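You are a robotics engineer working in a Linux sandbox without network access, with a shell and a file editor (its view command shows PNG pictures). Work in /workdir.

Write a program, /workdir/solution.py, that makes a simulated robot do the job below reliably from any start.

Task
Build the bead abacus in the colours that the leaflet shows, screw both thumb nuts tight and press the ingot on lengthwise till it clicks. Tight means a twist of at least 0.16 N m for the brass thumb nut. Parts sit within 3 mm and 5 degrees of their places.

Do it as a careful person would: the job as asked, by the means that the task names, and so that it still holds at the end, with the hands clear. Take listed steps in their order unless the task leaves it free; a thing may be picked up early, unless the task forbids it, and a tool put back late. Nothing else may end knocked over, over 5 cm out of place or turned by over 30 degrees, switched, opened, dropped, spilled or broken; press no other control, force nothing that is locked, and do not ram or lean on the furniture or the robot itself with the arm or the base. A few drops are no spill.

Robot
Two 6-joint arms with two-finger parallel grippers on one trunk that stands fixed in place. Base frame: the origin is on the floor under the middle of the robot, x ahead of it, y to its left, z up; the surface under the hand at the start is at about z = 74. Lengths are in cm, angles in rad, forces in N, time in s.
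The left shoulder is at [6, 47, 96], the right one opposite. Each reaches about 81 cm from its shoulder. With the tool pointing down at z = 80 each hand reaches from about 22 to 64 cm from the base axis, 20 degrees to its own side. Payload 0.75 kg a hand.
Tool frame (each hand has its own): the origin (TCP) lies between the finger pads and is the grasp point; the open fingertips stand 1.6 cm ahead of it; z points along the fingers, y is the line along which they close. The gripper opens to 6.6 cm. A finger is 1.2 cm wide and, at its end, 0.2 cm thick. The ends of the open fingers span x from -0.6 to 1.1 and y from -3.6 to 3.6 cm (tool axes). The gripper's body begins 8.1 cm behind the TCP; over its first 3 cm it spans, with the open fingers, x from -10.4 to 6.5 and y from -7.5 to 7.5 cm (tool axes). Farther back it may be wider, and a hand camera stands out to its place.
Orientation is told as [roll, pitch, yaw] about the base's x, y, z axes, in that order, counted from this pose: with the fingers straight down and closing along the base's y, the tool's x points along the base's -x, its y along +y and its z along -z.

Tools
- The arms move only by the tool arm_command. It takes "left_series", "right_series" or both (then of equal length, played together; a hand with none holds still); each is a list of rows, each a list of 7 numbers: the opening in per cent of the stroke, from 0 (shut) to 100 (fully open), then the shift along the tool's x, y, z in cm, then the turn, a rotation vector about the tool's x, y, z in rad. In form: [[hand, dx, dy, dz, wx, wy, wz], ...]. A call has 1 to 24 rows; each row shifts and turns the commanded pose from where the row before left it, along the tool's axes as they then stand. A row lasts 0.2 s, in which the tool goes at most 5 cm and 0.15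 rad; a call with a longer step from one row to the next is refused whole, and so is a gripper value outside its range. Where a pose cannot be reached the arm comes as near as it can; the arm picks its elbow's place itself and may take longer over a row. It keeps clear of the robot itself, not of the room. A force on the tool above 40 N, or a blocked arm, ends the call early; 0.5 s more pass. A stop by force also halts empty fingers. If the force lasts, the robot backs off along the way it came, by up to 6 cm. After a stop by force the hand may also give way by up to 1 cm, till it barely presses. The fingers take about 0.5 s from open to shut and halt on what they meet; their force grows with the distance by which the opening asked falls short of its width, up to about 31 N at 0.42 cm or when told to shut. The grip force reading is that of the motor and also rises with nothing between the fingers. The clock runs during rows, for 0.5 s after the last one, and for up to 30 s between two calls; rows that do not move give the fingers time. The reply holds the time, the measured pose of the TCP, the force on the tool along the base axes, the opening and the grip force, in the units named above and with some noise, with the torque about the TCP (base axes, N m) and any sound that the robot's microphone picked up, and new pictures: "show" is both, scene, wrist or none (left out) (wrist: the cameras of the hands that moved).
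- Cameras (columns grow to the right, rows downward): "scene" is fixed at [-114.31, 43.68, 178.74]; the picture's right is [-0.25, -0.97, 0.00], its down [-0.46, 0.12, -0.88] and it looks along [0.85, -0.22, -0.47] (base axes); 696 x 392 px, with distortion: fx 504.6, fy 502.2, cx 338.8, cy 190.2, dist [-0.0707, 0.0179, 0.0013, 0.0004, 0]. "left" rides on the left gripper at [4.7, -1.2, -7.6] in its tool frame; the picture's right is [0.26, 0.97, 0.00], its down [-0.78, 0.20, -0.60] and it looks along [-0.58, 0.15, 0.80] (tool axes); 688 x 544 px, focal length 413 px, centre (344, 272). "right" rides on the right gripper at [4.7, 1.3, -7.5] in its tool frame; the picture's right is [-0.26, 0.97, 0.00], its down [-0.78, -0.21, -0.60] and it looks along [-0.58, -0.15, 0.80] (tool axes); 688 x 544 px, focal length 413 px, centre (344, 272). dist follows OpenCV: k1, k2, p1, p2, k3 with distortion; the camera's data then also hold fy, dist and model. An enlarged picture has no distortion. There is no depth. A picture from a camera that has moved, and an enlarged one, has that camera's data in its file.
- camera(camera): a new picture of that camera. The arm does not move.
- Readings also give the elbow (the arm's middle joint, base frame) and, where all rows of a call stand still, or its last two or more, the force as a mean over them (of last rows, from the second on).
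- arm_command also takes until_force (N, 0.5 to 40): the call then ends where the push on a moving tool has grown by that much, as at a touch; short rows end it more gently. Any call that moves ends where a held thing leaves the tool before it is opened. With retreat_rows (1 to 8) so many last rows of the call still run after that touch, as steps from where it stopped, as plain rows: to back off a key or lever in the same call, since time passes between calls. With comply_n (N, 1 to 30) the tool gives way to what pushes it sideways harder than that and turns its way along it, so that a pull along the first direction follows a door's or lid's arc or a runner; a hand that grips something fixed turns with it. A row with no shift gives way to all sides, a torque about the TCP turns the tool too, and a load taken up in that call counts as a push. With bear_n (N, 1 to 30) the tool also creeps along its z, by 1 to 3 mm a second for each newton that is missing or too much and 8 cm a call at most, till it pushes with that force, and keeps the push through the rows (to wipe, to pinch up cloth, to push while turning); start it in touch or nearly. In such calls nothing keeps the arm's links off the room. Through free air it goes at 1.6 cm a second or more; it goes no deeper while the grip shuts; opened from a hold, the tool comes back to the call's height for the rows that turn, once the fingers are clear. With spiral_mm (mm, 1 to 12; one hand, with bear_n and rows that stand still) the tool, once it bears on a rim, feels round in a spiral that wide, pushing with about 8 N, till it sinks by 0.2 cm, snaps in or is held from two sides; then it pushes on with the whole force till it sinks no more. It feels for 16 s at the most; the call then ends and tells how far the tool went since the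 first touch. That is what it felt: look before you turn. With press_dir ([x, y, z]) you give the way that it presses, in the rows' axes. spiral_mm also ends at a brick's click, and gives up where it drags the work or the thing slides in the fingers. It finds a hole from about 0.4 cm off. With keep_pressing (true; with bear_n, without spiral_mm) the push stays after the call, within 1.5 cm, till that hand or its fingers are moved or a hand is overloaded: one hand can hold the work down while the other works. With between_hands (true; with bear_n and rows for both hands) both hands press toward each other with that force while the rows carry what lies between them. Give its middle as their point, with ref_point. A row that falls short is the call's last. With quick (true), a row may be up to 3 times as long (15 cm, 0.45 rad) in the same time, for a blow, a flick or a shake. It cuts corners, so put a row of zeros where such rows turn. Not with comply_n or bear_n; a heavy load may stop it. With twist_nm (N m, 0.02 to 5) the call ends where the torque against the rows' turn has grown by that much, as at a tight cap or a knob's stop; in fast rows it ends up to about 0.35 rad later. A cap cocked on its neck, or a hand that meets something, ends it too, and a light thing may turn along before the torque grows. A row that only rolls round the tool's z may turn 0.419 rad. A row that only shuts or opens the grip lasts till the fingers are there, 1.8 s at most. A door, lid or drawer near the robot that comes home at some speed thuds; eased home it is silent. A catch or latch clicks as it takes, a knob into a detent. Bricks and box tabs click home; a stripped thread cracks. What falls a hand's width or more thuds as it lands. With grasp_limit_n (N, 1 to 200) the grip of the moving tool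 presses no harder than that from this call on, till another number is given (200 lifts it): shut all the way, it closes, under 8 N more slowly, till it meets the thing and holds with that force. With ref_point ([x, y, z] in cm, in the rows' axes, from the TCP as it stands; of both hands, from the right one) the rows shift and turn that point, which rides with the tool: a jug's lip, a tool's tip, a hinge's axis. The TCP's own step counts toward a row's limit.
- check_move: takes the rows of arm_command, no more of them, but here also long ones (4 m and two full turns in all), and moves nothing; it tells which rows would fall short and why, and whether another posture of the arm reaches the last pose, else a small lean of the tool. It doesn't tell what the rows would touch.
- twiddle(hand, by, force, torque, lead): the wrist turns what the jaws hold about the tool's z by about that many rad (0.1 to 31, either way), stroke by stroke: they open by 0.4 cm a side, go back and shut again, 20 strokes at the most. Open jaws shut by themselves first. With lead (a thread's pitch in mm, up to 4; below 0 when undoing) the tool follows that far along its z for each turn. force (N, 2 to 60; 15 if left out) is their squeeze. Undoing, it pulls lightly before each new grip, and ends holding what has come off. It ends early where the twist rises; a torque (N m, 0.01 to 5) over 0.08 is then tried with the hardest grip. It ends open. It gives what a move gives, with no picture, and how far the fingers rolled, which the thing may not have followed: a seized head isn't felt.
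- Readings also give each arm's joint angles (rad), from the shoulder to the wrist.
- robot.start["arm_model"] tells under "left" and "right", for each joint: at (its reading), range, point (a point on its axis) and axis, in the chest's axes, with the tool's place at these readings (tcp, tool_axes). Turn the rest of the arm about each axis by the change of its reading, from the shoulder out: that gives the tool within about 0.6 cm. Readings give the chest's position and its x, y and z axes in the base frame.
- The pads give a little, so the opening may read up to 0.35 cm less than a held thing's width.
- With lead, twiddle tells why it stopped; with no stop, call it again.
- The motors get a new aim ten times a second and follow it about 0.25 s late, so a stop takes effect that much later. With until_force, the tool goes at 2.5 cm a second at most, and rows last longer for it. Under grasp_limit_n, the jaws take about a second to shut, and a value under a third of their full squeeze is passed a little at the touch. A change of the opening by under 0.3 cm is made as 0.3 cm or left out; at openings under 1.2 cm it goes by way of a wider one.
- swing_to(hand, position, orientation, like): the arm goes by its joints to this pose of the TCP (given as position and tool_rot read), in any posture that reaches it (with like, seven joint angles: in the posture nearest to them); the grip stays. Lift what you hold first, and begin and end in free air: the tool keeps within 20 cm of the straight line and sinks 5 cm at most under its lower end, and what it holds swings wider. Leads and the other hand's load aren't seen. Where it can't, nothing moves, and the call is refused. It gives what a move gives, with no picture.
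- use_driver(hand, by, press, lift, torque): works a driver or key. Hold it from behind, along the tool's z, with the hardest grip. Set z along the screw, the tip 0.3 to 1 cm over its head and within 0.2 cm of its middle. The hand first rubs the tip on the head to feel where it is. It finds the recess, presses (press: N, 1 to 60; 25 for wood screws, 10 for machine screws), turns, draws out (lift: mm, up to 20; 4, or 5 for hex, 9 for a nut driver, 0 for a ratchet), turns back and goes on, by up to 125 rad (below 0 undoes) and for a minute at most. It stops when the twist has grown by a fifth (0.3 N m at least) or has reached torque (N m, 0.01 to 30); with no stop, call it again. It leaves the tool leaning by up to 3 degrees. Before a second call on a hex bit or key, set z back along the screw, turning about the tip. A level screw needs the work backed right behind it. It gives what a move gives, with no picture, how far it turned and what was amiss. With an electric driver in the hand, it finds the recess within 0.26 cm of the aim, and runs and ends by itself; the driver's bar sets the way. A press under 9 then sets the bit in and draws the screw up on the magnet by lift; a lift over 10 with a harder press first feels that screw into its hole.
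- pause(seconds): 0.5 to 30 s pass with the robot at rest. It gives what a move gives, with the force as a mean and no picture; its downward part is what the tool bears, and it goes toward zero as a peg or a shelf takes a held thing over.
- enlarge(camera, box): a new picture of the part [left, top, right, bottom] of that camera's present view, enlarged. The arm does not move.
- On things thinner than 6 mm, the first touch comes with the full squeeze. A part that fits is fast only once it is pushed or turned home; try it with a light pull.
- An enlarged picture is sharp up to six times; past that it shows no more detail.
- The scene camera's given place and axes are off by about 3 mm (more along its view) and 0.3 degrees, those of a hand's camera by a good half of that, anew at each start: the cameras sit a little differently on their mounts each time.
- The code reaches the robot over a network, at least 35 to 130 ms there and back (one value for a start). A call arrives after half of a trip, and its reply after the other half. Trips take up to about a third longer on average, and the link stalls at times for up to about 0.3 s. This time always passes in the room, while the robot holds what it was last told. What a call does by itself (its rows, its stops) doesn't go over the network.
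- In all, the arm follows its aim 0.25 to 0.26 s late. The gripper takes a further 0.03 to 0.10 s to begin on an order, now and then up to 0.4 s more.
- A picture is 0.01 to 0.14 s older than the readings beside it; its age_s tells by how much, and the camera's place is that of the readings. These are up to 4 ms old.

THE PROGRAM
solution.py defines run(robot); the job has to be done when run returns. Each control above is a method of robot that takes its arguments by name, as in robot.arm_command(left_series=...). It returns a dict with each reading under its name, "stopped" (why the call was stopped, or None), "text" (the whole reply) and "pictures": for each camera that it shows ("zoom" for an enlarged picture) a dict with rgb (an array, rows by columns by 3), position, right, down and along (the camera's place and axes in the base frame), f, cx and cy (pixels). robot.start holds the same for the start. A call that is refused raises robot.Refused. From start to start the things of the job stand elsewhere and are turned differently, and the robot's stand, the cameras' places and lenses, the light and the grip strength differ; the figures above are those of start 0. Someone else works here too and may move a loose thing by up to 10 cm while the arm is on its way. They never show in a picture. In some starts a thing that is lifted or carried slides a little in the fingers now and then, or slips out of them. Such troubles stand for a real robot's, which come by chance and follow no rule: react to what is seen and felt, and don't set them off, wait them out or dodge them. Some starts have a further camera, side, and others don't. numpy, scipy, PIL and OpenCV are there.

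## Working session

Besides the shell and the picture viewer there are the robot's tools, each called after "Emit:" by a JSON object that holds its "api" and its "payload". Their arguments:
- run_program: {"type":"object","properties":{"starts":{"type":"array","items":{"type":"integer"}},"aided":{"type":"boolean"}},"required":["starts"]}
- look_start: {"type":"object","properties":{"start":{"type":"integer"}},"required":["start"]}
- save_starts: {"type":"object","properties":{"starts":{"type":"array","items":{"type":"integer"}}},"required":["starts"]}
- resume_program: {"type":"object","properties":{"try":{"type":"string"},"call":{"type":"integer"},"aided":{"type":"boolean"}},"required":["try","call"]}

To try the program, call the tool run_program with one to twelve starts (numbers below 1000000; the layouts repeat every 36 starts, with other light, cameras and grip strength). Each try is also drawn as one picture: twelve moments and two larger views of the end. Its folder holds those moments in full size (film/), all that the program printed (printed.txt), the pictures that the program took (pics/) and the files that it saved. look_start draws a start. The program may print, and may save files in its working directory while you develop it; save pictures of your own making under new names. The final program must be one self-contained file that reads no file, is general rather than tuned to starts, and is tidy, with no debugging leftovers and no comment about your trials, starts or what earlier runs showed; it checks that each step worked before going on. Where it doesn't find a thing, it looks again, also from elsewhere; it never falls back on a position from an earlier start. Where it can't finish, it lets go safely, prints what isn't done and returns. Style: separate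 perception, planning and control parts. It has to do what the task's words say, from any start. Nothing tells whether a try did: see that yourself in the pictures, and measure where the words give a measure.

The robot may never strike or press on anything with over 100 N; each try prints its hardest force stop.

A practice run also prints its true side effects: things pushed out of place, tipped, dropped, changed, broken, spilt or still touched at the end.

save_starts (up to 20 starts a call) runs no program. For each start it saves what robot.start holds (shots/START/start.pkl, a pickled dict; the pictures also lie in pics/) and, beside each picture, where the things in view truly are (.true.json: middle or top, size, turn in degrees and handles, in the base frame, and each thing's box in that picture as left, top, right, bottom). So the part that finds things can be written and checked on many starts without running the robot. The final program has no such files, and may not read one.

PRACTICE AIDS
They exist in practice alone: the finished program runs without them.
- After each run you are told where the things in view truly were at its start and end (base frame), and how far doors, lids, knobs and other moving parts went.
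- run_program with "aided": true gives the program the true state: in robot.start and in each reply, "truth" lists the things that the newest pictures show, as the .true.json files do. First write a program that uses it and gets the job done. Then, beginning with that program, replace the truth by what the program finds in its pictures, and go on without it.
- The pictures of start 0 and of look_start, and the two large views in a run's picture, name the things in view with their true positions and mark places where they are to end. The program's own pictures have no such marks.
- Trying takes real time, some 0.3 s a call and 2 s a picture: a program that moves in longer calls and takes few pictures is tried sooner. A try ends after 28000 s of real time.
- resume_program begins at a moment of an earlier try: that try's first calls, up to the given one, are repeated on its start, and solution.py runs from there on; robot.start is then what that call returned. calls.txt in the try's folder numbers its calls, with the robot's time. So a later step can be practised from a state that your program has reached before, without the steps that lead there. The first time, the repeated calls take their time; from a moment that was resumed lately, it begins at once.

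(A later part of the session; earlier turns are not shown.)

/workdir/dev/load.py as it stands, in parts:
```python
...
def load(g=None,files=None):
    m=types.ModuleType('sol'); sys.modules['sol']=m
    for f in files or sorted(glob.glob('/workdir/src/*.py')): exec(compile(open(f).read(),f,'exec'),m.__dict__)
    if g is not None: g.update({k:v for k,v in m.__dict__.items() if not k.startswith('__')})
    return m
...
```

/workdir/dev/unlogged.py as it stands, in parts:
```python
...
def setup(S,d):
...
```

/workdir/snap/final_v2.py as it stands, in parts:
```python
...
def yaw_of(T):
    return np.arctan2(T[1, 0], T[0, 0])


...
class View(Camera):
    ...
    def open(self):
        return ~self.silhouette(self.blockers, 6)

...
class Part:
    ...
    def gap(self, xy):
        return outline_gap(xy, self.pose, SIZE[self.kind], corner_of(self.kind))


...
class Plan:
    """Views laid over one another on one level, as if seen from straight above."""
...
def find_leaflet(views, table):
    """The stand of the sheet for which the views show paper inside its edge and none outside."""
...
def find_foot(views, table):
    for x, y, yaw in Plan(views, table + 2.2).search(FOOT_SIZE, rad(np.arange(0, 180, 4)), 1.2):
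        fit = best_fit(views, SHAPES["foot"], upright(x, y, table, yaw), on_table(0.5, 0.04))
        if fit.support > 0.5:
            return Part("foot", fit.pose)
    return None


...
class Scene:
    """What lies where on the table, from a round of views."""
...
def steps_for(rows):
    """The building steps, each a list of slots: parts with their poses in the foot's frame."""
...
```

Emit:
{"api": "run_program", "payload": {"starts": [18037,22072,26185,30219,33900,37863,41873,45980,49733,53767,57664,61559]}}

```text
start 18037: the program ran to its end; ended at 1226 s after 713 calls; force stops 0; side effects: none; picture: runs/030_start18037/film.png
truly, at the start (base frame, cm): abacus foot middle [41.3, -5.4, 82.7], turned -92.0 degrees; abacus bead middle [38.6, 34.0, 74.8], turned -132.0 degrees; abacus bead middle [46.5, 14.3, 74.8], turned 159.0 degrees; abacus bead middle [41.1, 9.9, 74.8], turned -34.0 degrees; abacus bead middle [59.4, -11.3, 74.8], turned -158.0 degrees; abacus bead middle [29.5, -10.7, 74.8], turned -88.0 degrees; abacus bead middle [51.3, 19.8, 74.8], turned 142.0 degrees; abacus bead middle [33.3, 1.1, 74.8], turned 48.0 degrees; abacus bead middle [56.3, -25.3, 74.8], turned 138.0 degrees; abacus bead middle [28.0, -19.0, 74.8], turned -62.0 degrees; abacus bead middle [33.1, -33.8, 74.8], turned 69.0 degrees; abacus beam middle [54.4, 31.8, 74.6], turned 47.0 degrees; abacus top rail middle [43.3, -30.6, 74.7], turned 118.0 degrees; brass thumb nut middle [27.8, -26.3, 75.1], turned -26.0 degrees; leaflet middle [74.0, -9.7, 87.3], turned -94.0 degrees
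truly, at the end (base frame, cm): abacus foot middle [29.8, -0.2, 82.7], turned -90.0 degrees; abacus bead middle [29.8, -0.3, 78.8], turned -130.0 degrees; abacus bead middle [29.8, -0.2, 77.2], turned 144.0 degrees; abacus bead middle [29.8, -4.6, 78.8], turned 95.0 degrees; abacus bead middle [29.8, 4.2, 77.2], turned -51.0 degrees; abacus bead middle [29.8, -0.3, 80.4], turned -130.0 degrees; abacus bead middle [29.8, -0.3, 82.0], turned -11.0 degrees; abacus bead middle [29.8, 4.2, 78.8], turned 115.0 degrees; abacus bead middle [29.8, 4.2, 80.4], turned -163.0 degrees; abacus bead middle [29.8, -4.6, 82.0], turned 172.0 degrees; abacus bead middle [29.8, -4.6, 80.4], turned 16.0 degrees; abacus bead middle [29.8, 4.2, 82.0], turned 6.0 degrees; abacus bead middle [33.1, -33.8, 74.8], turned 69.0 degrees; abacus bead middle [27.3, 34.0, 74.8], turned -169.0 degrees; abacus beam middle [57.2, 26.6, 75.3], turned 49.0 degrees; abacus top rail middle [43.3, -30.6, 74.7], turned 118.0 degrees
Setback: a part slipped out of the left hand
Setback: a part slipped out of the left hand
Setback: a part is missing or out of reach
Setback: a part is missing or out of reach
Setback: a part is missing or out of reach
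Setback: a part is missing or out of reach
Not done: the beam, the upper row of beads, the top rail, the thumb nuts, the ingot

start 22072: the program ran to its end; ended at 1423 s after 882 calls; force stops 0; side effects: none; picture: runs/030_start22072/film.png
truly, at the start (base frame, cm): abacus foot middle [46.4, -4.2, 82.7], turned -95.0 degrees; abacus bead middle [48.4, 11.5, 74.8], turned -36.0 degrees; abacus bead middle [26.5, 2.6, 74.8], turned -55.0 degrees; abacus bead middle [64.5, 18.3, 74.8], turned 34.0 degrees; abacus bead middle [40.6, -23.4, 74.8], turned -106.0 degrees; abacus bead middle [32.8, -3.1, 74.8], turned -155.0 degrees; abacus bead middle [58.6, -15.6, 74.8], turned -171.0 degrees; abacus bead middle [56.2, 4.2, 74.8], turned 148.0 degrees; abacus bead middle [28.0, 17.7, 74.8], turned -152.0 degrees; abacus bead middle [25.8, 31.1, 74.8], turned 61.0 degrees; abacus bead middle [49.9, -23.0, 74.8], turned 4.0 degrees; abacus bead middle [30.2, -14.6, 74.8], turned 105.0 degrees; abacus bead middle [41.8, 12.3, 74.8], turned -161.0 degrees; abacus bead middle [56.1, 28.0, 74.8], turned 170.0 degrees; abacus bead middle [54.4, -9.1, 74.8], turned 162.0 degrees; abacus bead middle [43.3, 18.4, 74.8], turned 7.0 degrees
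truly, at the end (base frame, cm): abacus foot middle [30.3, -0.4, 82.7], turned -91.0 degrees; abacus bead middle [30.4, 4.0, 77.2], turned -29.0 degrees; abacus bead middle [30.3, -0.5, 77.2], turned -40.0 degrees; abacus bead middle [30.3, -0.5, 78.8], turned 5.0 degrees; abacus bead middle [30.3, -0.4, 80.4], turned -16.0 degrees; abacus bead middle [30.4, 3.9, 82.0], turned -154.0 degrees; abacus bead middle [30.2, -4.9, 78.8], turned -145.0 degrees; abacus bead middle [30.4, 3.9, 80.4], turned 137.0 degrees; abacus bead middle [30.4, 3.9, 78.8], turned -164.0 degrees; abacus bead middle [30.3, -0.5, 82.0], turned -62.0 degrees; abacus bead middle [30.2, -4.8, 82.0], turned 35.0 degrees; abacus bead middle [30.2, -4.8, 80.4], turned 80.0 degrees; abacus bead middle [30.2, -4.8, 77.2], turned -178.0 degrees; abacus bead middle [30.4, 3.9, 86.6], turned 122.0 degrees; abacus bead middle [30.2, -4.8, 86.6], turned 175.0 degrees; abacus bead middle [30.3, -0.5, 86.6], turned 20.0 degrees
A nut is tight at 0.210 N m after 6.14 turns.
A nut is tight at 0.210 N m after 6.21 turns.
Setback: a pose is out of the right arm's reach
Setback: a part is missing or out of reach
The ingot has clicked.
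The abacus is built.

start 26185: the program ran to its end; ended at 1566 s after 945 calls; force stops 1, the hardest at 53 N; side effects: none; picture: runs/030_start26185/film.png
truly, at the start (base frame, cm): abacus foot middle [38.5, 11.2, 82.7], turned -2.0 degrees; abacus bead middle [39.4, 19.8, 74.8], turned -94.0 degrees; abacus bead middle [49.0, 34.9, 74.8], turned 10.0 degrees; abacus bead middle [51.4, 45.2, 74.8], turned 89.0 degrees; abacus bead middle [40.0, -10.9, 74.8], turned 32.0 degrees; abacus bead middle [46.2, 20.6, 74.8], turned -47.0 degrees; abacus bead middle [57.4, 3.6, 74.8], turned -121.0 degrees; abacus bead middle [39.5, 38.4, 74.8], turned 59.0 degrees; abacus bead middle [48.6, 27.2, 74.8], turned -57.0 degrees; abacus bead middle [45.9, 2.3, 74.8], turned 92.0 degrees; abacus bead middle [34.6, -31.9, 74.8], turned -137.0 degrees; abacus bead middle [61.2, -4.3, 74.8], turned 161.0 degrees; abacus bead middle [35.7, -2.7, 74.8], turned -148.0 degrees; abacus bead middle [36.1, 3.0, 74.8], turned -157.0 degrees; abacus bead middle [49.5, -4.0, 74.8], turned -100.0 degrees; abacus bead middle [42.3, 30.7, 74.8], turned 139.0 degrees
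truly, at the end (base frame, cm): abacus foot middle [35.6, 10.9, 82.7], turned -45.0 degrees; abacus bead middle [35.5, 11.0, 78.8], turned -113.0 degrees; abacus bead middle [32.4, 14.0, 80.4], turned 67.0 degrees; abacus bead middle [38.7, 7.9, 77.2], turned 53.0 degrees; abacus bead middle [35.5, 11.0, 80.4], turned 40.0 degrees; abacus bead middle [32.5, 14.0, 77.2], turned -37.0 degrees; abacus bead middle [38.7, 7.9, 78.8], turned -78.0 degrees; abacus bead middle [38.7, 7.9, 80.4], turned -15.0 degrees; abacus bead middle [32.4, 14.0, 78.8], turned -36.0 degrees; abacus bead middle [35.6, 10.9, 77.2], turned 134.0 degrees; abacus bead middle [32.5, 14.0, 82.0], turned 28.0 degrees; abacus bead middle [35.6, 10.9, 82.0], turned -19.0 degrees; abacus bead middle [38.6, 7.8, 82.0], turned 176.0 degrees; abacus bead middle [35.6, 10.9, 86.6], turned -12.0 degrees; abacus bead middle [38.7, 7.8, 86.6], turned -72.0 degrees; abacus bead middle [32.4, 14.0, 86.6], turned 30.0 degrees
A nut is tight at 0.210 N m after 6.19 turns.
Setback: the left arm was stopped in row 5 (left hand): the force on the tool passed its limit at 53 N (the readings are from after the stop); the commanded pose is now the measured one
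Setback: a part is missing or out of reach
Setback: a part is missing or out of reach
Setback: a part is missing or out of reach
Setback: a part is missing or out of reach
Not done: the thumb nuts, the ingot

start 30219: the program ran to its end; ended at 1429 s after 900 calls; force stops 0; side effects: none; picture: runs/030_start30219/film.png
truly, at the start (base frame, cm): abacus foot middle [41.0, 12.0, 82.7], turned -90.0 degrees; abacus bead middle [33.2, 14.1, 74.8], turned 131.0 degrees; abacus bead middle [25.8, 39.2, 74.8], turned -3.0 degrees; abacus bead middle [62.8, 40.0, 74.8], turned 121.0 degrees; abacus bead middle [26.2, -2.6, 74.8], turned -8.0 degrees; abacus bead middle [33.1, 53.8, 74.8], turned 139.0 degrees; abacus bead middle [23.2, 4.1, 74.8], turned 95.0 degrees; abacus bead middle [27.8, 48.9, 74.8], turned -102.0 degrees; abacus bead middle [21.4, 25.3, 74.8], turned 55.0 degrees; abacus bead middle [34.4, 25.6, 74.8], turned 9.0 degrees; abacus bead middle [39.8, -12.3, 74.8], turned 178.0 degrees; abacus bead middle [32.6, -23.3, 74.8], turned -21.0 degrees; abacus bead middle [26.2, 17.2, 74.8], turned -33.0 degrees; abacus bead middle [30.5, -14.5, 74.8], turned -110.0 degrees; abacus bead middle [50.3, 28.7, 74.8], turned -150.0 degrees; abacus beam middle [41.9, 38.5, 74.6], turned 5.0 degrees
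truly, at the end (base frame, cm): abacus foot middle [28.9, 0.5, 82.7], turned -105.0 degrees; abacus bead middle [29.0, 0.5, 78.8], turned -143.0 degrees; abacus bead middle [28.9, 0.5, 82.0], turned -97.0 degrees; abacus bead middle [27.8, -3.8, 77.2], turned 39.0 degrees; abacus bead middle [29.0, 0.5, 80.4], turned -67.0 degrees; abacus bead middle [30.1, 4.8, 77.2], turned 49.0 degrees; abacus bead middle [27.8, -3.8, 78.8], turned -3.0 degrees; abacus bead middle [27.8, -3.7, 80.4], turned -71.0 degrees; abacus bead middle [30.1, 4.7, 78.8], turned -164.0 degrees; abacus bead middle [30.1, 4.8, 80.4], turned -20.0 degrees; abacus bead middle [27.8, -3.8, 82.0], turned -140.0 degrees; abacus bead middle [29.0, 0.6, 77.2], turned 98.0 degrees; abacus bead middle [30.1, 4.8, 82.0], turned -80.0 degrees; abacus bead middle [30.1, 4.7, 86.6], turned -84.0 degrees; abacus bead middle [28.9, 0.5, 86.6], turned 173.0 degrees; abacus bead middle [27.8, -3.7, 86.6], turned 155.0 degrees
Setback: a part slipped out of the left hand
Setback: the beam sticks on the way down
A nut is tight at 0.210 N m after 6.12 turns.
A nut is tight at 0.210 N m after 6.29 turns.
The ingot has clicked.
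The abacus is built.

start 33900: the program ran to its end; ended at 1266 s after 812 calls; force stops 0; side effects: none; picture: runs/030_start33900/film.png
truly, at the start (base frame, cm): abacus foot middle [41.0, 2.0, 82.7], turned -90.0 degrees; abacus bead middle [38.2, 43.5, 74.8], turned 167.0 degrees; abacus bead middle [49.2, 9.6, 74.8], turned 174.0 degrees; abacus bead middle [45.8, -24.3, 74.8], turned 156.0 degrees; abacus bead middle [49.8, -3.3, 74.8], turned 49.0 degrees; abacus bead middle [56.2, -12.0, 74.8], turned 11.0 degrees; abacus bead middle [30.3, 25.9, 74.8], turned 117.0 degrees; abacus bead middle [38.2, 26.4, 74.8], turned -148.0 degrees; abacus bead middle [32.3, 36.4, 74.8], turned 173.0 degrees; abacus bead middle [29.4, 7.1, 74.8], turned 106.0 degrees; abacus bead middle [50.2, 2.5, 74.8], turned -30.0 degrees; abacus bead middle [23.1, -17.2, 74.8], turned 63.0 degrees; abacus bead middle [57.0, 12.5, 74.8], turned 69.0 degrees; abacus bead middle [34.7, -14.7, 74.8], turned -113.0 degrees; abacus bead middle [24.3, 23.5, 74.8], turned 110.0 degrees; abacus beam middle [54.6, 30.3, 74.6], turned 60.0 degrees
truly, at the end (base frame, cm): abacus foot middle [29.4, 0.1, 82.7], turned -79.0 degrees; abacus bead middle [28.6, 4.4, 82.0], turned 85.0 degrees; abacus bead middle [29.5, 0.1, 82.0], turned 68.0 degrees; abacus bead middle [29.4, 0.1, 78.8], turned 172.0 degrees; abacus bead middle [30.3, -4.2, 78.8], turned 176.0 degrees; abacus bead middle [28.6, 4.5, 77.2], turned 77.0 degrees; abacus bead middle [28.6, 4.4, 78.8], turned 51.0 degrees; abacus bead middle [28.6, 4.4, 80.4], turned 95.0 degrees; abacus bead middle [29.4, 0.1, 80.4], turned 162.0 degrees; abacus bead middle [30.3, -4.2, 80.4], turned 34.0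 degrees; abacus bead middle [30.3, -4.3, 82.0], turned -164.0 degrees; abacus bead middle [29.4, 0.1, 77.2], turned 3.0 degrees; abacus bead middle [30.3, -4.2, 77.2], turned -47.0 degrees; abacus bead middle [30.3, -4.2, 86.6], turned 34.0 degrees; abacus bead middle [29.4, 0.2, 86.6], turned 145.0 degrees; abacus bead middle [28.6, 4.4, 86.6], turned 14.0 degrees
Setback: the fingers didn't close on the red
A nut is tight at 0.210 N m after 6.15 turns.
A nut is tight at 0.210 N m after 6.21 turns.
The ingot has clicked.
The abacus is built.

start 37863: the program ran to its end; ended at 773 s after 476 calls; force stops 0; side effects: none; picture: runs/030_start37863/film.png
truly, at the start (base frame, cm): abacus foot middle [52.2, -6.8, 82.7], turned -90.0 degrees; abacus bead middle [41.4, 27.4, 74.8], turned -74.0 degrees; abacus bead middle [47.9, 13.1, 74.8], turned -126.0 degrees; abacus bead middle [67.2, 11.6, 74.8], turned 56.0 degrees; abacus bead middle [38.7, -26.1, 74.8], turned -163.0 degrees; abacus bead middle [39.0, 6.5, 74.8], turned 88.0 degrees; abacus bead middle [40.0, -19.8, 74.8], turned -11.0 degrees; abacus bead middle [53.7, -23.3, 74.8], turned -79.0 degrees; abacus bead middle [45.1, 2.8, 74.8], turned 87.0 degrees; abacus bead middle [61.7, -1.8, 74.8], turned 75.0 degrees; abacus bead middle [42.9, -34.9, 74.8], turned -61.0 degrees; abacus bead middle [62.3, -25.5, 74.8], turned -16.0 degrees; abacus bead middle [44.5, -40.9, 74.8], turned 149.0 degrees; abacus bead middle [32.1, -8.1, 74.8], turned -84.0 degrees; abacus bead middle [62.9, -12.1, 74.8], turned -22.0 degrees; abacus bead middle [30.1, 29.6, 74.8], turned 43.0 degrees
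truly, at the end (base frame, cm): abacus foot middle [32.3, -0.1, 82.7], turned -89.0 degrees; abacus bead middle [32.3, -0.1, 78.8], turned -59.0 degrees; abacus bead middle [32.3, 4.3, 80.4], turned -95.0 degrees; abacus bead middle [32.3, -4.5, 82.0], turned -114.0 degrees; abacus bead middle [32.2, -0.1, 80.4], turned -72.0 degrees; abacus bead middle [32.2, 4.4, 82.0], turned -49.0 degrees; abacus bead middle [32.2, 4.4, 78.8], turned -26.0 degrees; abacus bead middle [32.3, 0.0, 77.2], turned -52.0 degrees; abacus bead middle [32.3, -4.5, 78.8], turned 98.0 degrees; abacus bead middle [61.7, -1.8, 74.8], turned 75.0 degrees; abacus bead middle [32.2, 4.4, 77.2], turned 41.0 degrees; abacus bead middle [32.3, -4.5, 80.4], turned 32.0 degrees; abacus bead middle [32.3, -4.4, 77.2], turned 171.0 degrees; abacus bead middle [33.8, -16.2, 74.8], turned -145.0 degrees; abacus bead middle [62.9, -12.1, 74.8], turned -22.0 degrees; abacus bead middle [30.1, 29.6, 74.8], turned 43.0 degrees
Setback: a part is missing or out of reach
Setback: a part is missing or out of reach
Setback: a part is missing or out of reach
Setback: a part is missing or out of reach
Setback: a part is missing or out of reach
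Not done: the fourth row of beads, the beam, the upper row of beads, the top rail, the thumb nuts, the ingot

start 41873: the program ran to its end; ended at 1282 s after 775 calls; force stops 0; side effects: none; picture: runs/030_start41873/film.png
truly, at the start (base frame, cm): abacus foot middle [52.5, -3.3, 82.7], turned -176.0 degrees; abacus bead middle [59.9, 10.5, 74.8], turned 127.0 degrees; abacus bead middle [50.8, 29.0, 74.8], turned -127.0 degrees; abacus bead middle [47.2, 20.9, 74.8], turned -69.0 degrees; abacus bead middle [25.8, -21.4, 74.8], turned -36.0 degrees; abacus bead middle [29.2, 13.0, 74.8], turned 66.0 degrees; abacus bead middle [42.3, 9.7, 74.8], turned 172.0 degrees; abacus bead middle [50.4, 13.8, 74.8], turned 152.0 degrees; abacus bead middle [27.3, 26.1, 74.8], turned -51.0 degrees; abacus bead middle [35.3, 23.6, 74.8], turned -85.0 degrees; abacus bead middle [33.6, -1.1, 74.8], turned -63.0 degrees; abacus bead middle [48.7, 4.6, 74.8], turned 6.0 degrees; abacus bead middle [51.7, -16.4, 74.8], turned -91.0 degrees; abacus bead middle [42.6, 38.9, 74.8], turned 27.0 degrees; abacus bead middle [34.5, -25.2, 74.8], turned -32.0 degrees; abacus bead middle [58.2, 15.9, 74.8], turned 78.0 degrees
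truly, at the end (base frame, cm): abacus foot middle [28.4, 0.1, 82.7], turned -103.0 degrees; abacus bead middle [29.5, 4.4, 82.0], turned 87.0 degrees; abacus bead middle [29.4, 4.4, 80.4], turned -170.0 degrees; abacus bead middle [28.4, 0.1, 78.8], turned -111.0 degrees; abacus bead middle [27.4, -4.2, 78.8], turned -8.0 degrees; abacus bead middle [27.3, -4.2, 82.0], turned 133.0 degrees; abacus bead middle [29.4, 4.4, 78.8], turned 176.0 degrees; abacus bead middle [27.3, -4.2, 80.4], turned 133.0 degrees; abacus bead middle [28.4, 0.1, 80.4], turned -84.0 degrees; abacus bead middle [28.4, 0.1, 82.0], turned -109.0 degrees; abacus bead middle [27.4, -4.2, 77.2], turned -58.0 degrees; abacus bead middle [28.4, 0.1, 77.2], turned 24.0 degrees; abacus bead middle [29.4, 4.4, 77.2], turned -58.0 degrees; abacus bead middle [29.5, 4.4, 86.6], turned -6.0 degrees; abacus bead middle [28.4, 0.1, 86.6], turned -2.0 degrees; abacus bead middle [27.4, -4.1, 86.6], turned 38.0 degrees
A nut is tight at 0.210 N m after 6.18 turns.
A nut is tight at 0.210 N m after 6.14 turns.
The ingot has clicked.
The abacus is built.

start 45980: the program ran to its end; ended at 1385 s after 830 calls; force stops 0; side effects: none; picture: runs/030_start45980/film.png
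truly, at the start (base frame, cm): abacus foot middle [45.2, 3.5, 82.7], turned -91.0 degrees; abacus bead middle [29.0, 32.3, 74.8], turned 168.0 degrees; abacus bead middle [59.6, 10.8, 74.8], turned 171.0 degrees; abacus bead middle [31.2, 41.2, 74.8], turned 172.0 degrees; abacus bead middle [37.2, 2.2, 74.8], turned -97.0 degrees; abacus bead middle [36.6, 12.6, 74.8], turned -35.0 degrees; abacus bead middle [55.3, 0.1, 74.8], turned -29.0 degrees; abacus bead middle [40.0, 37.6, 74.8], turned 60.0 degrees; abacus bead middle [35.7, 20.3, 74.8], turned 162.0 degrees; abacus bead middle [36.3, 25.9, 74.8], turned 171.0 degrees; abacus bead middle [29.7, -18.6, 74.8], turned -28.0 degrees; abacus bead middle [44.8, -30.4, 74.8], turned -78.0 degrees; abacus bead middle [60.3, -16.5, 74.8], turned 1.0 degrees; abacus bead middle [43.8, 19.0, 74.8], turned 175.0 degrees; abacus bead middle [27.9, 18.8, 74.8], turned -77.0 degrees; abacus beam middle [53.3, 19.1, 74.6], turned 98.0 degrees
truly, at the end (base frame, cm): abacus foot middle [28.6, -0.5, 82.7], turned -78.0 degrees; abacus beam middle [28.5, -0.5, 85.2], turned 102.0 degrees; abacus top rail middle [28.5, -0.5, 89.9], turned 101.0 degrees; brass thumb nut middle [26.8, 7.6, 91.7], turned 131.0 degrees; brass thumb nut middle [30.3, -8.7, 91.7], turned 144.0 degrees; lucky ingot middle [28.6, -0.5, 91.8], turned -79.0 degrees
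Setback: a part slipped out of the left hand
Setback: a part slipped out of the left hand
A nut is tight at 0.195 N m after 6.35 turns.
A nut is tight at 0.210 N m after 6.22 turns.
The ingot has clicked.
The abacus is built.

start 49733: the program ran to its end; ended at 886 s after 534 calls; force stops 0; side effects: none; picture: runs/030_start49733/film.png
truly, at the start (base frame, cm): abacus foot middle [46.0, 2.0, 82.7], turned -90.0 degrees; abacus bead middle [35.2, 7.4, 74.8], turned 138.0 degrees; abacus bead middle [54.3, -2.6, 74.8], turned 49.0 degrees; abacus bead middle [40.1, 32.4, 74.8], turned -96.0 degrees; abacus bead middle [36.1, -18.2, 74.8], turned -27.0 degrees; abacus bead middle [37.6, 19.0, 74.8], turned 156.0 degrees; abacus bead middle [54.9, 5.4, 74.8], turned -163.0 degrees; abacus bead middle [28.4, -2.7, 74.8], turned -135.0 degrees; abacus bead middle [34.9, 28.7, 74.8], turned -152.0 degrees; abacus bead middle [28.6, 17.6, 74.8], turned -72.0 degrees; abacus bead middle [26.8, -20.1, 74.8], turned -145.0 degrees; abacus bead middle [36.0, -26.9, 74.8], turned -27.0 degrees; abacus bead middle [27.1, 9.9, 74.8], turned 21.0 degrees; abacus bead middle [51.3, 28.1, 74.8], turned 116.0 degrees; abacus bead middle [36.7, -7.1, 74.8], turned 70.0 degrees; abacus bead middle [25.5, 26.9, 74.8], turned -110.0 degrees
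truly, at the end (base frame, cm): abacus foot middle [27.0, 0.0, 82.7], turned -90.0 degrees; abacus bead middle [27.0, 4.4, 82.0], turned 95.0 degrees; abacus bead middle [27.1, 4.5, 80.4], turned 80.0 degrees; abacus bead middle [27.0, 0.0, 78.8], turned -140.0 degrees; abacus bead middle [27.0, 0.1, 80.4], turned -54.0 degrees; abacus bead middle [27.0, -4.3, 77.2], turned 174.0 degrees; abacus bead middle [27.1, 4.4, 78.8], turned -175.0 degrees; abacus bead middle [27.0, 0.1, 82.0], turned -112.0 degrees; abacus bead middle [27.0, -4.3, 78.8], turned 83.0 degrees; abacus bead middle [27.0, 0.1, 77.2], turned -71.0 degrees; abacus bead middle [26.9, -4.4, 82.0], turned -135.0 degrees; abacus bead middle [27.0, -4.4, 80.4], turned 3.0 degrees; abacus bead middle [27.1, 4.5, 77.2], turned 51.0 degrees; abacus bead middle [51.1, 28.1, 74.8], turned 117.0 degrees; abacus bead middle [36.7, -7.1, 74.8], turned 70.0 degrees; abacus bead middle [25.5, 26.9, 74.8], turned -110.0 degrees
Setback: the fingers didn't close on the green
Setback: a part slipped out of the left hand
Setback: a part slipped out of the left hand
Setback: the beam part isn't where it was
Setback: the beam part isn't where it was
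Setback: the beam part isn't where it was
Not done: the beam, the upper row of beads, the top rail, the thumb nuts, the ingot

start 53767: the program ran to its end; ended at 1311 s after 812 calls; force stops 0; side effects: none; picture: runs/030_start53767/film.png
truly, at the start (base frame, cm): abacus foot middle [43.0, -5.0, 82.7], turned -83.0 degrees; abacus bead middle [45.7, 9.7, 74.8], turned 135.0 degrees; abacus bead middle [56.4, 10.3, 74.8], turned -12.0 degrees; abacus bead middle [47.8, -23.7, 74.8], turned -73.0 degrees; abacus bead middle [27.8, -2.2, 74.8], turned 89.0 degrees; abacus bead middle [35.0, 20.3, 74.8], turned -59.0 degrees; abacus bead middle [34.4, 5.3, 74.8], turned 30.0 degrees; abacus bead middle [52.1, -3.7, 74.8], turned -102.0 degrees; abacus bead middle [40.0, -42.4, 74.8], turned 65.0 degrees; abacus bead middle [58.2, 0.3, 74.8], turned 108.0 degrees; abacus bead middle [37.6, -24.7, 74.8], turned 179.0 degrees; abacus bead middle [34.0, 11.1, 74.8], turned 115.0 degrees; abacus bead middle [46.7, 27.1, 74.8], turned 172.0 degrees; abacus beam middle [41.0, 25.6, 74.6], turned 88.0 degrees; abacus top rail middle [54.5, -30.9, 74.7], turned 80.0 degrees; lucky ingot middle [31.1, -26.6, 75.2], turned 1.0 degrees
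truly, at the end (base frame, cm): abacus foot middle [30.9, 0.0, 82.7], turned -102.0 degrees; abacus bead middle [30.9, 0.0, 77.2], turned 122.0 degrees; abacus bead middle [30.0, -4.4, 77.2], turned -51.0 degrees; abacus bead middle [30.0, -4.4, 78.8], turned -41.0 degrees; abacus bead middle [30.9, 0.0, 78.8], turned 11.0 degrees; abacus bead middle [31.0, 0.0, 80.4], turned -147.0 degrees; abacus bead middle [30.0, -4.4, 80.4], turned -29.0 degrees; abacus bead middle [31.8, 4.2, 78.8], turned -33.0 degrees; abacus bead middle [31.8, 4.3, 80.4], turned -82.0 degrees; abacus bead middle [31.8, 4.3, 82.0], turned -177.0 degrees; abacus bead middle [30.9, 0.0, 82.0], turned 176.0 degrees; abacus bead middle [30.0, -4.4, 82.0], turned -164.0 degrees; abacus bead middle [31.8, 4.3, 86.6], turned 141.0 degrees; abacus bead middle [30.0, -4.3, 86.6], turned -2.0 degrees; abacus bead middle [30.9, 0.0, 86.6], turned 117.0 degrees; abacus beam middle [30.9, 0.0, 85.2], turned 78.0 degrees
A nut is tight at 0.210 N m after 6.23 turns.
A nut is tight at 0.210 N m after 6.17 turns.
The ingot has clicked.
The abacus is built.

start 57664: the program ran to its end; ended at 909 s after 534 calls; force stops 0; side effects: none; picture: runs/030_start57664/film.png
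truly, at the start (base frame, cm): abacus foot middle [35.9, 0.9, 82.7], turned -89.0 degrees; abacus bead middle [26.8, 11.5, 74.8], turned 178.0 degrees; abacus bead middle [52.8, 23.8, 74.8], turned -111.0 degrees; abacus bead middle [50.8, -15.0, 74.8], turned 87.0 degrees; abacus bead middle [23.0, -3.1, 74.8], turned -94.0 degrees; abacus bead middle [29.4, -20.1, 74.8], turned -146.0 degrees; abacus bead middle [21.7, 35.0, 74.8], turned -121.0 degrees; abacus bead middle [34.1, 29.0, 74.8], turned 80.0 degrees; abacus bead middle [28.4, 22.9, 74.8], turned -16.0 degrees; abacus bead middle [27.6, -14.2, 74.8], turned 139.0 degrees; abacus bead middle [24.2, -25.4, 74.8], turned -170.0 degrees; abacus bead middle [37.0, -22.2, 74.8], turned -65.0 degrees; abacus bead middle [48.1, 32.8, 74.8], turned -73.0 degrees; abacus bead middle [24.7, 5.8, 74.8], turned 110.0 degrees; abacus bead middle [48.4, 17.3, 74.8], turned 32.0 degrees; abacus beam middle [51.3, 2.7, 74.6], turned -81.0 degrees
truly, at the end (base frame, cm): abacus foot middle [28.8, -0.2, 82.7], turned -102.0 degrees; abacus bead middle [29.7, 4.2, 77.2], turned -110.0 degrees; abacus bead middle [28.8, -0.1, 77.2], turned -56.0 degrees; abacus bead middle [27.9, -4.5, 77.2], turned -153.0 degrees; abacus bead middle [27.9, -4.5, 78.8], turned 128.0 degrees; abacus bead middle [28.8, -0.2, 78.8], turned 179.0 degrees; abacus bead middle [28.8, -0.1, 80.4], turned -132.0 degrees; abacus bead middle [27.9, -4.4, 80.4], turned -24.0 degrees; abacus bead middle [29.8, 4.2, 78.8], turned 58.0 degrees; abacus bead middle [29.8, 4.2, 80.4], turned -32.0 degrees; abacus bead middle [29.8, 4.1, 82.0], turned -153.0 degrees; abacus bead middle [27.9, -4.4, 82.0], turned -98.0 degrees; abacus bead middle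 [48.1, 32.8, 74.8], turned -73.0 degrees; abacus bead middle [41.5, 18.1, 74.8], turned -143.0 degrees; abacus bead middle [48.4, 17.3, 74.8], turned 32.0 degrees; abacus beam middle [51.3, 2.7, 74.6], turned -81.0 degrees
Setback: the green part isn't where it was
Setback: a part is missing or out of reach
Setback: a part is missing or out of reach
Setback: the right hand doesn't get to where it should
Setback: a part is missing or out of reach
Setback: a part is missing or out of reach
Not done: the fourth row of beads, the beam, the upper row of beads, the top rail, the thumb nuts, the ingot

start 61559: the program ran to its end; ended at 1207 s after 764 calls; force stops 0; side effects: none; picture: runs/030_start61559/film.png
truly, at the start (base frame, cm): abacus foot middle [36.6, -14.6, 82.7], turned 177.0 degrees; abacus bead middle [50.7, 4.4, 74.8], turned 119.0 degrees; abacus bead middle [26.1, -3.2, 74.8], turned -3.0 degrees; abacus bead middle [32.4, 25.7, 74.8], turned 84.0 degrees; abacus bead middle [39.4, -30.6, 74.8], turned -163.0 degrees; abacus bead middle [52.7, -7.5, 74.8], turned 123.0 degrees; abacus bead middle [30.4, -41.3, 74.8], turned -131.0 degrees; abacus bead middle [22.0, 12.4, 74.8], turned -31.0 degrees; abacus bead middle [34.0, 30.8, 74.8], turned -178.0 degrees; abacus bead middle [26.4, -30.3, 74.8], turned -146.0 degrees; abacus bead middle [36.2, -45.7, 74.8], turned -19.0 degrees; abacus bead middle [47.2, -2.0, 74.8], turned -21.0 degrees; abacus bead middle [30.2, 16.2, 74.8], turned -107.0 degrees; abacus bead middle [29.5, -23.1, 74.8], turned -82.0 degrees; abacus bead middle [38.4, 18.2, 74.8], turned -120.0 degrees; abacus beam middle [37.3, 8.1, 74.6], turned -161.0 degrees
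truly, at the end (base frame, cm): abacus foot middle [29.0, -0.2, 82.7], turned -100.0 degrees; abacus bead middle [28.3, -4.5, 82.0], turned 94.0 degrees; abacus bead middle [29.0, -0.3, 77.2], turned 43.0 degrees; abacus bead middle [29.7, 4.1, 82.0], turned 71.0 degrees; abacus bead middle [28.3, -4.5, 78.8], turned -129.0 degrees; abacus bead middle [28.2, -4.6, 77.2], turned 150.0 degrees; abacus bead middle [29.7, 4.1, 78.8], turned 27.0 degrees; abacus bead middle [29.0, -0.3, 82.0], turned 99.0 degrees; abacus bead middle [29.0, -0.3, 80.4], turned -171.0 degrees; abacus bead middle [28.3, -4.5, 80.4], turned -129.0 degrees; abacus bead middle [29.0, -0.2, 78.8], turned 77.0 degrees; abacus bead middle [29.7, 4.1, 80.4], turned 26.0 degrees; abacus bead middle [29.7, 4.1, 77.2], turned -2.0 degrees; abacus bead middle [29.1, -0.2, 86.6], turned -135.0 degrees; abacus bead middle [29.7, 4.1, 86.6], turned 13.0 degrees; abacus bead middle [28.2, -4.5, 86.6], turned 171.0 degrees
A nut is tight at 0.210 N m after 6.22 turns.
A nut is tight at 0.210 N m after 6.18 turns.
The ingot has clicked.
The abacus is built.
```

```bash
cd /workdir; for s in 18037 26185 37863 49733 57664; do echo $s; ls runs/030_start$s; ls runs/030_start$s/pics | wc -l; done; cat dev/unlogged.py; cat tmp/g7.py; cat tmp/mont2.py; tail -5 runs/030_start18037/calls.txt | cut -c1-200
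```

```text
18037
calls.txt
film
film.png
pics
printed.txt
solution.py
452
26185
calls.txt
film
film.png
pics
printed.txt
solution.py
544
37863
calls.txt
film
film.png
pics
printed.txt
solution.py
286
49733
calls.txt
film
film.png
pics
printed.txt
solution.py
326
57664
calls.txt
film
film.png
pics
printed.txt
solution.py
318
"""dev: rebuild calibrated views from the pictures of a try that kept no log"""
import sys,glob,os,json,pickle; sys.path.insert(0,'/workdir/dev')
from load import *
class R: pass
def picture(f):
    p=json.load(open(f[:-4]+'.json')); p['rgb']=cv2.imread(f)[...,::-1].copy(); return p
def setup(S,d):
    s=d.split('start')[-1]; r=R(); r.start=pickle.load(open(f'/workdir/shots/{s}/start.pkl','rb'))
    job=S.Job(r); arms={a.side:a for a in job.arms}
    files=sorted(glob.glob(d+'/pics/*_left.png')+glob.glob(d+'/pics/*_right.png'),key=lambda f:int(os.path.basename(f).split('_')[0]))
    files=[f for f in files if int(os.path.basename(f).split('_')[0])>0]
    def shot(f):
        a=arms[f[:-4].split('_')[-1]]; p=picture(f)
        return a,p,a.model.inverse(S.camera_frame(p)@S.inv(a.told_mount))
    job.calibrate([shot(f) for f in files[:12]])
    def view(f,width=6.6):
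        if not os.path.exists(f): f=f'{d}/pics/{f}.png'
        a,p,q=shot(f); a.reply=dict(a.reply,**{a.side+'_gripper_width':width}); return a.view_of(p,q),a.model.forward(q+a.offsets),a
    return job,view,files
import sys; sys.path.insert(0,'/workdir/dev')
from unlogged import *
S=load(files=['snap/final_v1.py'])
d=sys.argv[1]
job,view,files=setup(S,d)
arms={a.side:a for a in job.arms}
rows=[]
for f in files:
    p=json.load(open(f[:-4]+'.json')); a=arms[f[:-4].split('_')[-1]]; q=a.model.inverse(S.camera_frame(p)@S.inv(a.told_mount)); T=a.model.forward(q+a.offsets)
    rows.append((os.path.basename(f)[:-4],T))
# print the pictures before each survey
for i in range(1,len(rows)-11):
    if all(r[1][2,3]>102 for r in rows[i:i+12]) and rows[i-1][1][2,3]<=102:
        print('survey at',rows[i][0],'after:')
        for n,T in rows[max(0,i-int(sys.argv[2])):i]: print('   ',n,T[:3,3],'tilt %.0f'%np.degrees(S.lean_of(T)))
import sys,json
import numpy as np
from PIL import Image, ImageDraw
out=sys.argv[1]; files=sys.argv[2:]
W,H=688,544
n=len(files); cols=min(3,n)
M=Image.new('RGB',(W*cols,H*((n+cols-1)//cols)))
for i,f in enumerate(files):
    im=Image.open(f).convert('RGB').resize((W,H)); j=json.load(open(f.replace('.png','.json')))
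    ImageDraw.Draw(im).text((5,5),f+' '+str(j['position'])+' '+str(j['along']),fill=(255,255,0))
    M.paste(im,((i%cols)*W,(i//cols)*H))
M.save(out)
709 1217.5 s arm_command
710 1217.5 s camera
711 1219.0 s arm_command
712 1221.0 s arm_command
713 1225.8 s arm_command
```

View /workdir/runs/030_start18037/film.png

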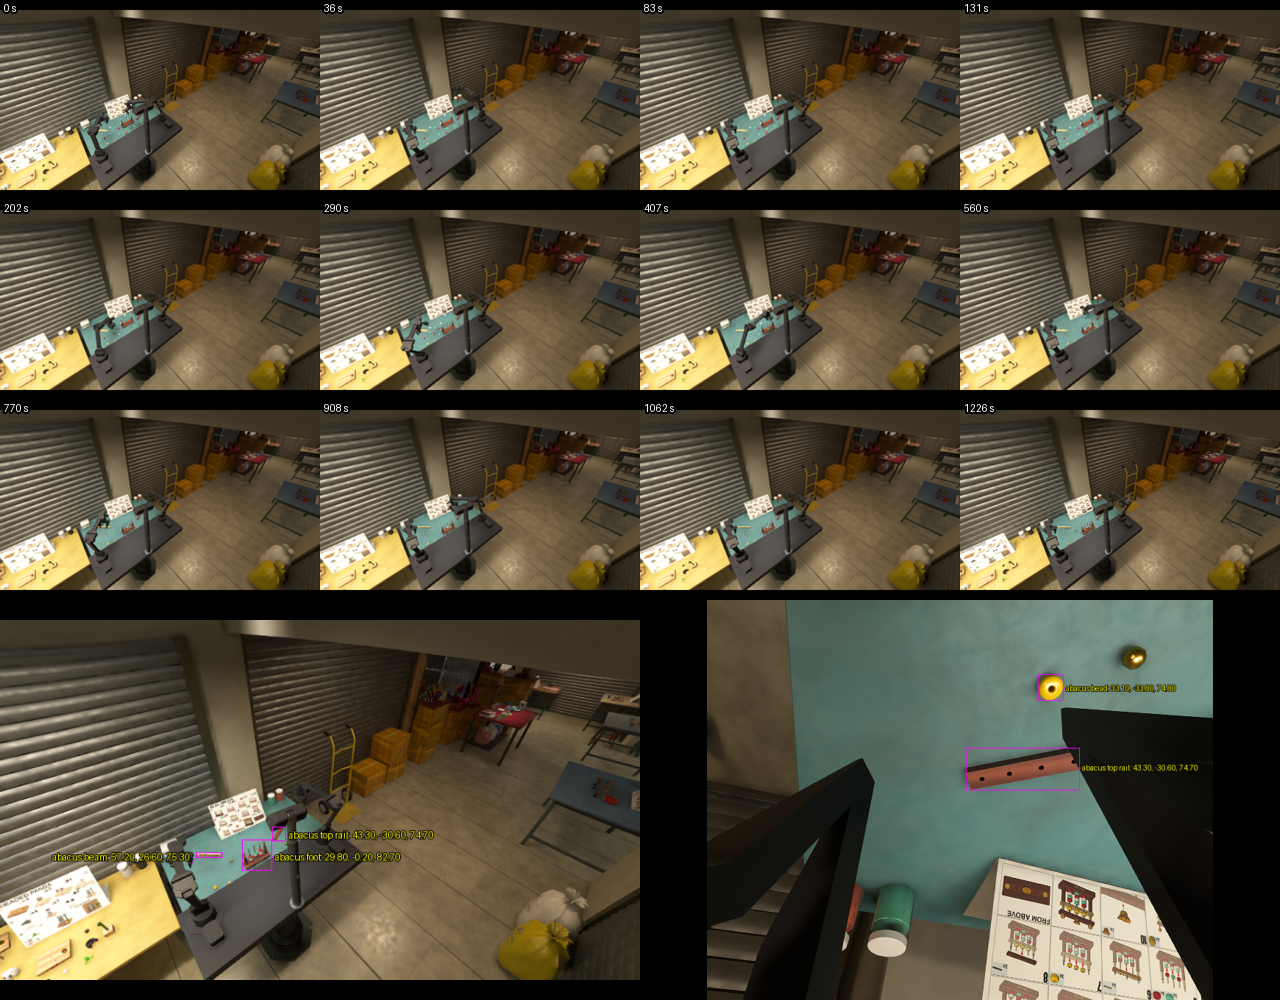

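Emit:
{"api": "save_starts", "payload": {"starts": [18037,26185,37863,49733,57664,22072,30219]}}

```text
shots/18037: start.pkl, pics/000_scene.true.json, pics/000_right.true.json, pics/000_left.true.json, pics/000_side.true.json
shots/26185: start.pkl, pics/000_scene.true.json, pics/000_right.true.json, pics/000_left.true.json
shots/37863: start.pkl, pics/000_scene.true.json, pics/000_right.true.json, pics/000_left.true.json
shots/49733: start.pkl, pics/000_scene.true.json, pics/000_right.true.json, pics/000_left.true.json
shots/57664: start.pkl, pics/000_scene.true.json, pics/000_right.true.json, pics/000_left.true.json
shots/22072: start.pkl, pics/000_scene.true.json, pics/000_right.true.json, pics/000_left.true.json
shots/30219: start.pkl, pics/000_scene.true.json, pics/000_right.true.json, pics/000_left.true.json
```

```bash
cd /workdir && sed -i 's#snap/final_v1.py#snap/final_v2.py#' tmp/g7.py && for s in 18037 26185 37863 49733 57664; do echo == $s; python3 tmp/g7.py runs/030_start$s 4 2>&1 | head -40; done
```

```text
== 18037
survey at 058_left after:
    037_right [ 23.78 -35.75 107.65] tilt 21
    041_left [ 51.19   3.28 108.89] tilt 45
    044_left [29.22 -4.23 82.23] tilt 0
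    048_left [29.02 -4.03 76.01] tilt 0
survey at 170_left after:
    127_left [32.44  1.63 75.6 ] tilt 0
    139_right [ 28.   -10.97  81.92] tilt 10
    143_right [ 29.18 -10.37  75.94] tilt 10
    152_right [40.2  -6.1  96.27] tilt 11
survey at 478_left after:
    454_right [29.37  4.5  91.22] tilt 9
    460_right [21.73 -0.28 99.34] tilt 15
    463_left [54.04 32.22 81.85] tilt 0
    468_left [53.89 32.31 75.75] tilt 0
survey at 553_left after:
    535_right [ 25.02 -31.02 108.94] tilt 18
    538_left [ 21.22   1.78 102.03] tilt 15
    541_left [32.69  2.46 96.34] tilt 15
    545_left [14.62 -3.9  95.87] tilt 44
survey at 627_left after:
    610_right [ 24.07 -36.04 107.82] tilt 22
    613_left [ 21.18   1.73 102.12] tilt 15
    616_left [32.67  2.29 96.45] tilt 15
    619_left [14.65 -4.01 96.  ] tilt 45
survey at 700_left after:
    683_right [ 23.06 -39.02 108.89] tilt 20
    687_left [ 21.4    1.9  102.21] tilt 15
    690_left [32.5   2.32 96.69] tilt 15
    693_left [14.52 -4.01 95.92] tilt 45
== 26185
survey at 112_left after:
    066_right [ 32.31 -11.07  76.37] tilt 0
    077_right [34.43  1.23 81.66] tilt 20
    081_right [36.37  2.64 76.1 ] tilt 20
    093_left [38.31 10.83 95.88] tilt 0
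survey at 715_left after:
    695_left [31.83  7.28 93.98] tilt 2
    699_left [31.6   7.57 93.1 ] tilt 2
    703_left [31.5   7.42 94.06] tilt 2
    706_left [35.48  9.12 98.74] tilt 2
survey at 801_left after:
    777_left [ 37.92  24.36 107.62] tilt 30
    779_left [ 25.82  16.24 111.21] tilt 0
    782_right [ 34.28 -19.45  82.16] tilt 0
    786_right [ 34.48 -19.53  76.3 ] tilt 0
== 37863
survey at 115_left after:
    065_right [39.45 -8.69 75.85] tilt 0
    077_left [38.78 14.46 82.29] tilt 0
    083_left [38.86 14.36 76.1 ] tilt 0
    095_right [50.67 -8.22 95.87] tilt 20
survey at 407_left after:
    386_left [50.23 25.74 75.67] tilt 10
    389_left [32.89 -1.83 96.54] tilt 10
    392_left [32.34 -4.8  92.27] tilt 11
    394_left [32.27 -4.73 91.09] tilt 9
== 49733
survey at 058_left after:
    034_right [ 36.96 -38.63 110.52] tilt 25
    037_right [ 23.88 -35.45 107.72] tilt 21
    041_left [ 55.48   9.28 109.4 ] tilt 45
    045_right [27.97 -3.33 81.91] tilt 10
survey at 126_left after:
    088_right [ 25.1  -30.96 108.73] tilt 18
    093_left [27.13  9.73 81.97] tilt 0
    097_left [26.96  9.53 75.52] tilt 0
    107_left [44.4   3.94 95.87] tilt 20
survey at 437_left after:
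    413_right [27.21  0.39 91.55] tilt 2
    420_right [19.61 -0.07 99.24] tilt 15
    423_left [59.18 20.39 82.04] tilt 10
    427_left [58.98 19.25 76.06] tilt 10
survey at 481_left after:
    461_right [ 37.04 -38.77 110.62] tilt 27
    463_right [ 24.13 -35.78 107.82] tilt 22
    466_left [57.48 19.34 81.89] tilt 0
    471_left [57.42 19.29 75.76] tilt 0
survey at 517_left after:
    503_right [ 52.03 -39.83 104.68] tilt 21
    505_right [ 38.2  -33.79 111.61] tilt 23
    507_right [ 25.01 -31.01 108.69] tilt 18
    510_left [55.19 15.02 81.91] tilt 10
survey at 554_left after:
    539_right [ 49.97 -47.61 104.47] tilt 22
    541_right [ 36.06 -41.57 111.72] tilt 25
    543_right [ 23.04 -38.9  108.74] tilt 19
    547_left [54.27 17.59 82.38] tilt 0
== 57664
survey at 142_left after:
    101_right [ 27.68 -14.11  75.69] tilt 0
    111_right [ 23.63 -15.73  81.73] tilt 15
    115_right [ 22.05 -15.52  76.09] tilt 15
    126_left [35.37  1.38 95.95] tilt 10
survey at 336_left after:
    310_right [24.44  2.31 95.15] tilt 0
    314_right [28.76  0.21 93.57] tilt 0
    322_right [28.92  0.22 92.18] tilt 1
    328_right [ 25.17 -25.99  81.91] tilt 10
survey at 457_left after:
    437_right [ 38.36 -27.82  76.02] tilt 10
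    440_right [25.56  4.04 96.87] tilt 11
    443_right [30.06  4.34 92.83] tilt 10
    446_right [30.    4.29 90.79] tilt 9
survey at 528_left after:
    511_right [ 52.02 -39.96 105.01] tilt 21
    513_right [ 37.89 -34.1  112.11] tilt 23
    515_right [ 24.94 -31.02 108.87] tilt 18
    518_right [ 21.3  -29.43  81.35] tilt 25
```

```bash
cd /workdir && cat > tmp/scn.py <<'E'
"""dev: rebuild the Scene of the last n survey pictures up to a picture number"""
import sys; sys.path.insert(0,'/workdir/dev')
from unlogged import *
def survey(S,d,first,n=12,mounted=None):
    job,view,files=setup(S,d)
    fs=[f for f in files if int(os.path.basename(f).split('_')[0])>=first][:n]
    views=[view(f)[0] for f in fs]
    v0=[view(f)[0] for f in files[:12]]
    leaflet=S.find_leaflet(v0,74.0); foot=S.find_foot(views,74.0)
    job.steps=S.steps_for([('red','green','red'),('white','red','white'),('green','white','green'),('red','green','red'),('yellow',)*3])
    class K: pass
    k=K(); k.mounted=sum(job.steps,[])[:mounted or 0]; k.misses=[]; k.foot=foot
    job.scene=S.Scene(views,74.0,leaflet,foot,k)
    return job,views,fs
if __name__=='__main__':
    S=load(files=['snap/final_v2.py']) if len(sys.argv)<6 else load()
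    job,views,fs=survey(S,sys.argv[1],int(sys.argv[2]),int(sys.argv[3]),int(sys.argv[4]))
    sc=job.scene; print('foot',sc.foot.xy,np.degrees(S.yaw_of(sc.foot.pose)),'leaflet',sc.leaflet[:2,3],np.degrees(S.yaw_of(sc.leaflet)))
    for p in sc.parts: print(p.kind,p.xy,'%.0f'%np.degrees(S.yaw_of(p.pose)))
    im=np.zeros(sc.to_edge.shape+(3,),np.uint8); im[sc.to_edge>0]=(90,90,60); im[sc.to_clutter[3.0]==0]=(0,200,255); im[sc.to_clutter[14.0]==0]=(0,0,255)
    for p in [sc.foot]+sc.parts: im[p.gap(S.Plan.XY)<0]=(255,255,255)
    cv2.imwrite('tmp/scn.png',cv2.resize(im[::-1,::-1],None,fx=2,fy=2,interpolation=0))
E
python3 tmp/scn.py runs/030_start37863 407 12 11; cp tmp/scn.png tmp/scn1.png; python3 tmp/scn.py runs/030_start57664 457 12 11; cp tmp/scn.png tmp/scn2.png; python3 -c "
import cv2,numpy as np
cv2.imwrite('tmp/scn.png',np.vstack([cv2.imread('tmp/scn1.png'),cv2.imread('tmp/scn2.png')]))"; for s in 37863 57664; do python3 - <<E
import json,glob
seen={}
for f in glob.glob('shots/$s/pics/*.true.json'):
    j=json.load(open(f)); 
    for t in (j if isinstance(j,list) else j.get('things',j.get('truth',[]))): seen[(t['name'],tuple(t['centre']))]=t
print([k for k in sorted(seen) if 'bead' not in k[0]])
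E
done
```

```text
foot [32.39 -0.15] 89.95273695772943 leaflet [ 73. -15.] -98.95
rail [ 48.74 -46.15] 2
beam [57.56 17.81] 70
yellow [30.44 29.58] 0
ingot [37.94 18.06] -33
yellow [ 33.79 -16.05] -0
nut [ 39.63 -13.95] -0
green [61.61 -1.97] 0
yellow [ 62.86 -12.21] -0
nut [49.13 20.33] -0
foot [29.26  0.  ] 77.3251828588756 leaflet [56.35 -6.65] -91.95
beam [51.78  2.39] 99
rail [ 43.94 -19.31] 89
ingot [45.27 -1.07] 72
yellow [48.84 17.13] -0
yellow [42.   17.91] -0
nut [34.58 18.57] 0
nut [ 32.11 -30.1 ] 0
yellow [48.66 32.69] 0
green [ 17.74 -29.05] -0
[('abacus foot', (52.2, -6.8, 82.7))]
[('abacus beam', (51.3, 2.7, 74.6)), ('abacus foot', (35.9, 0.9, 82.7))]
```

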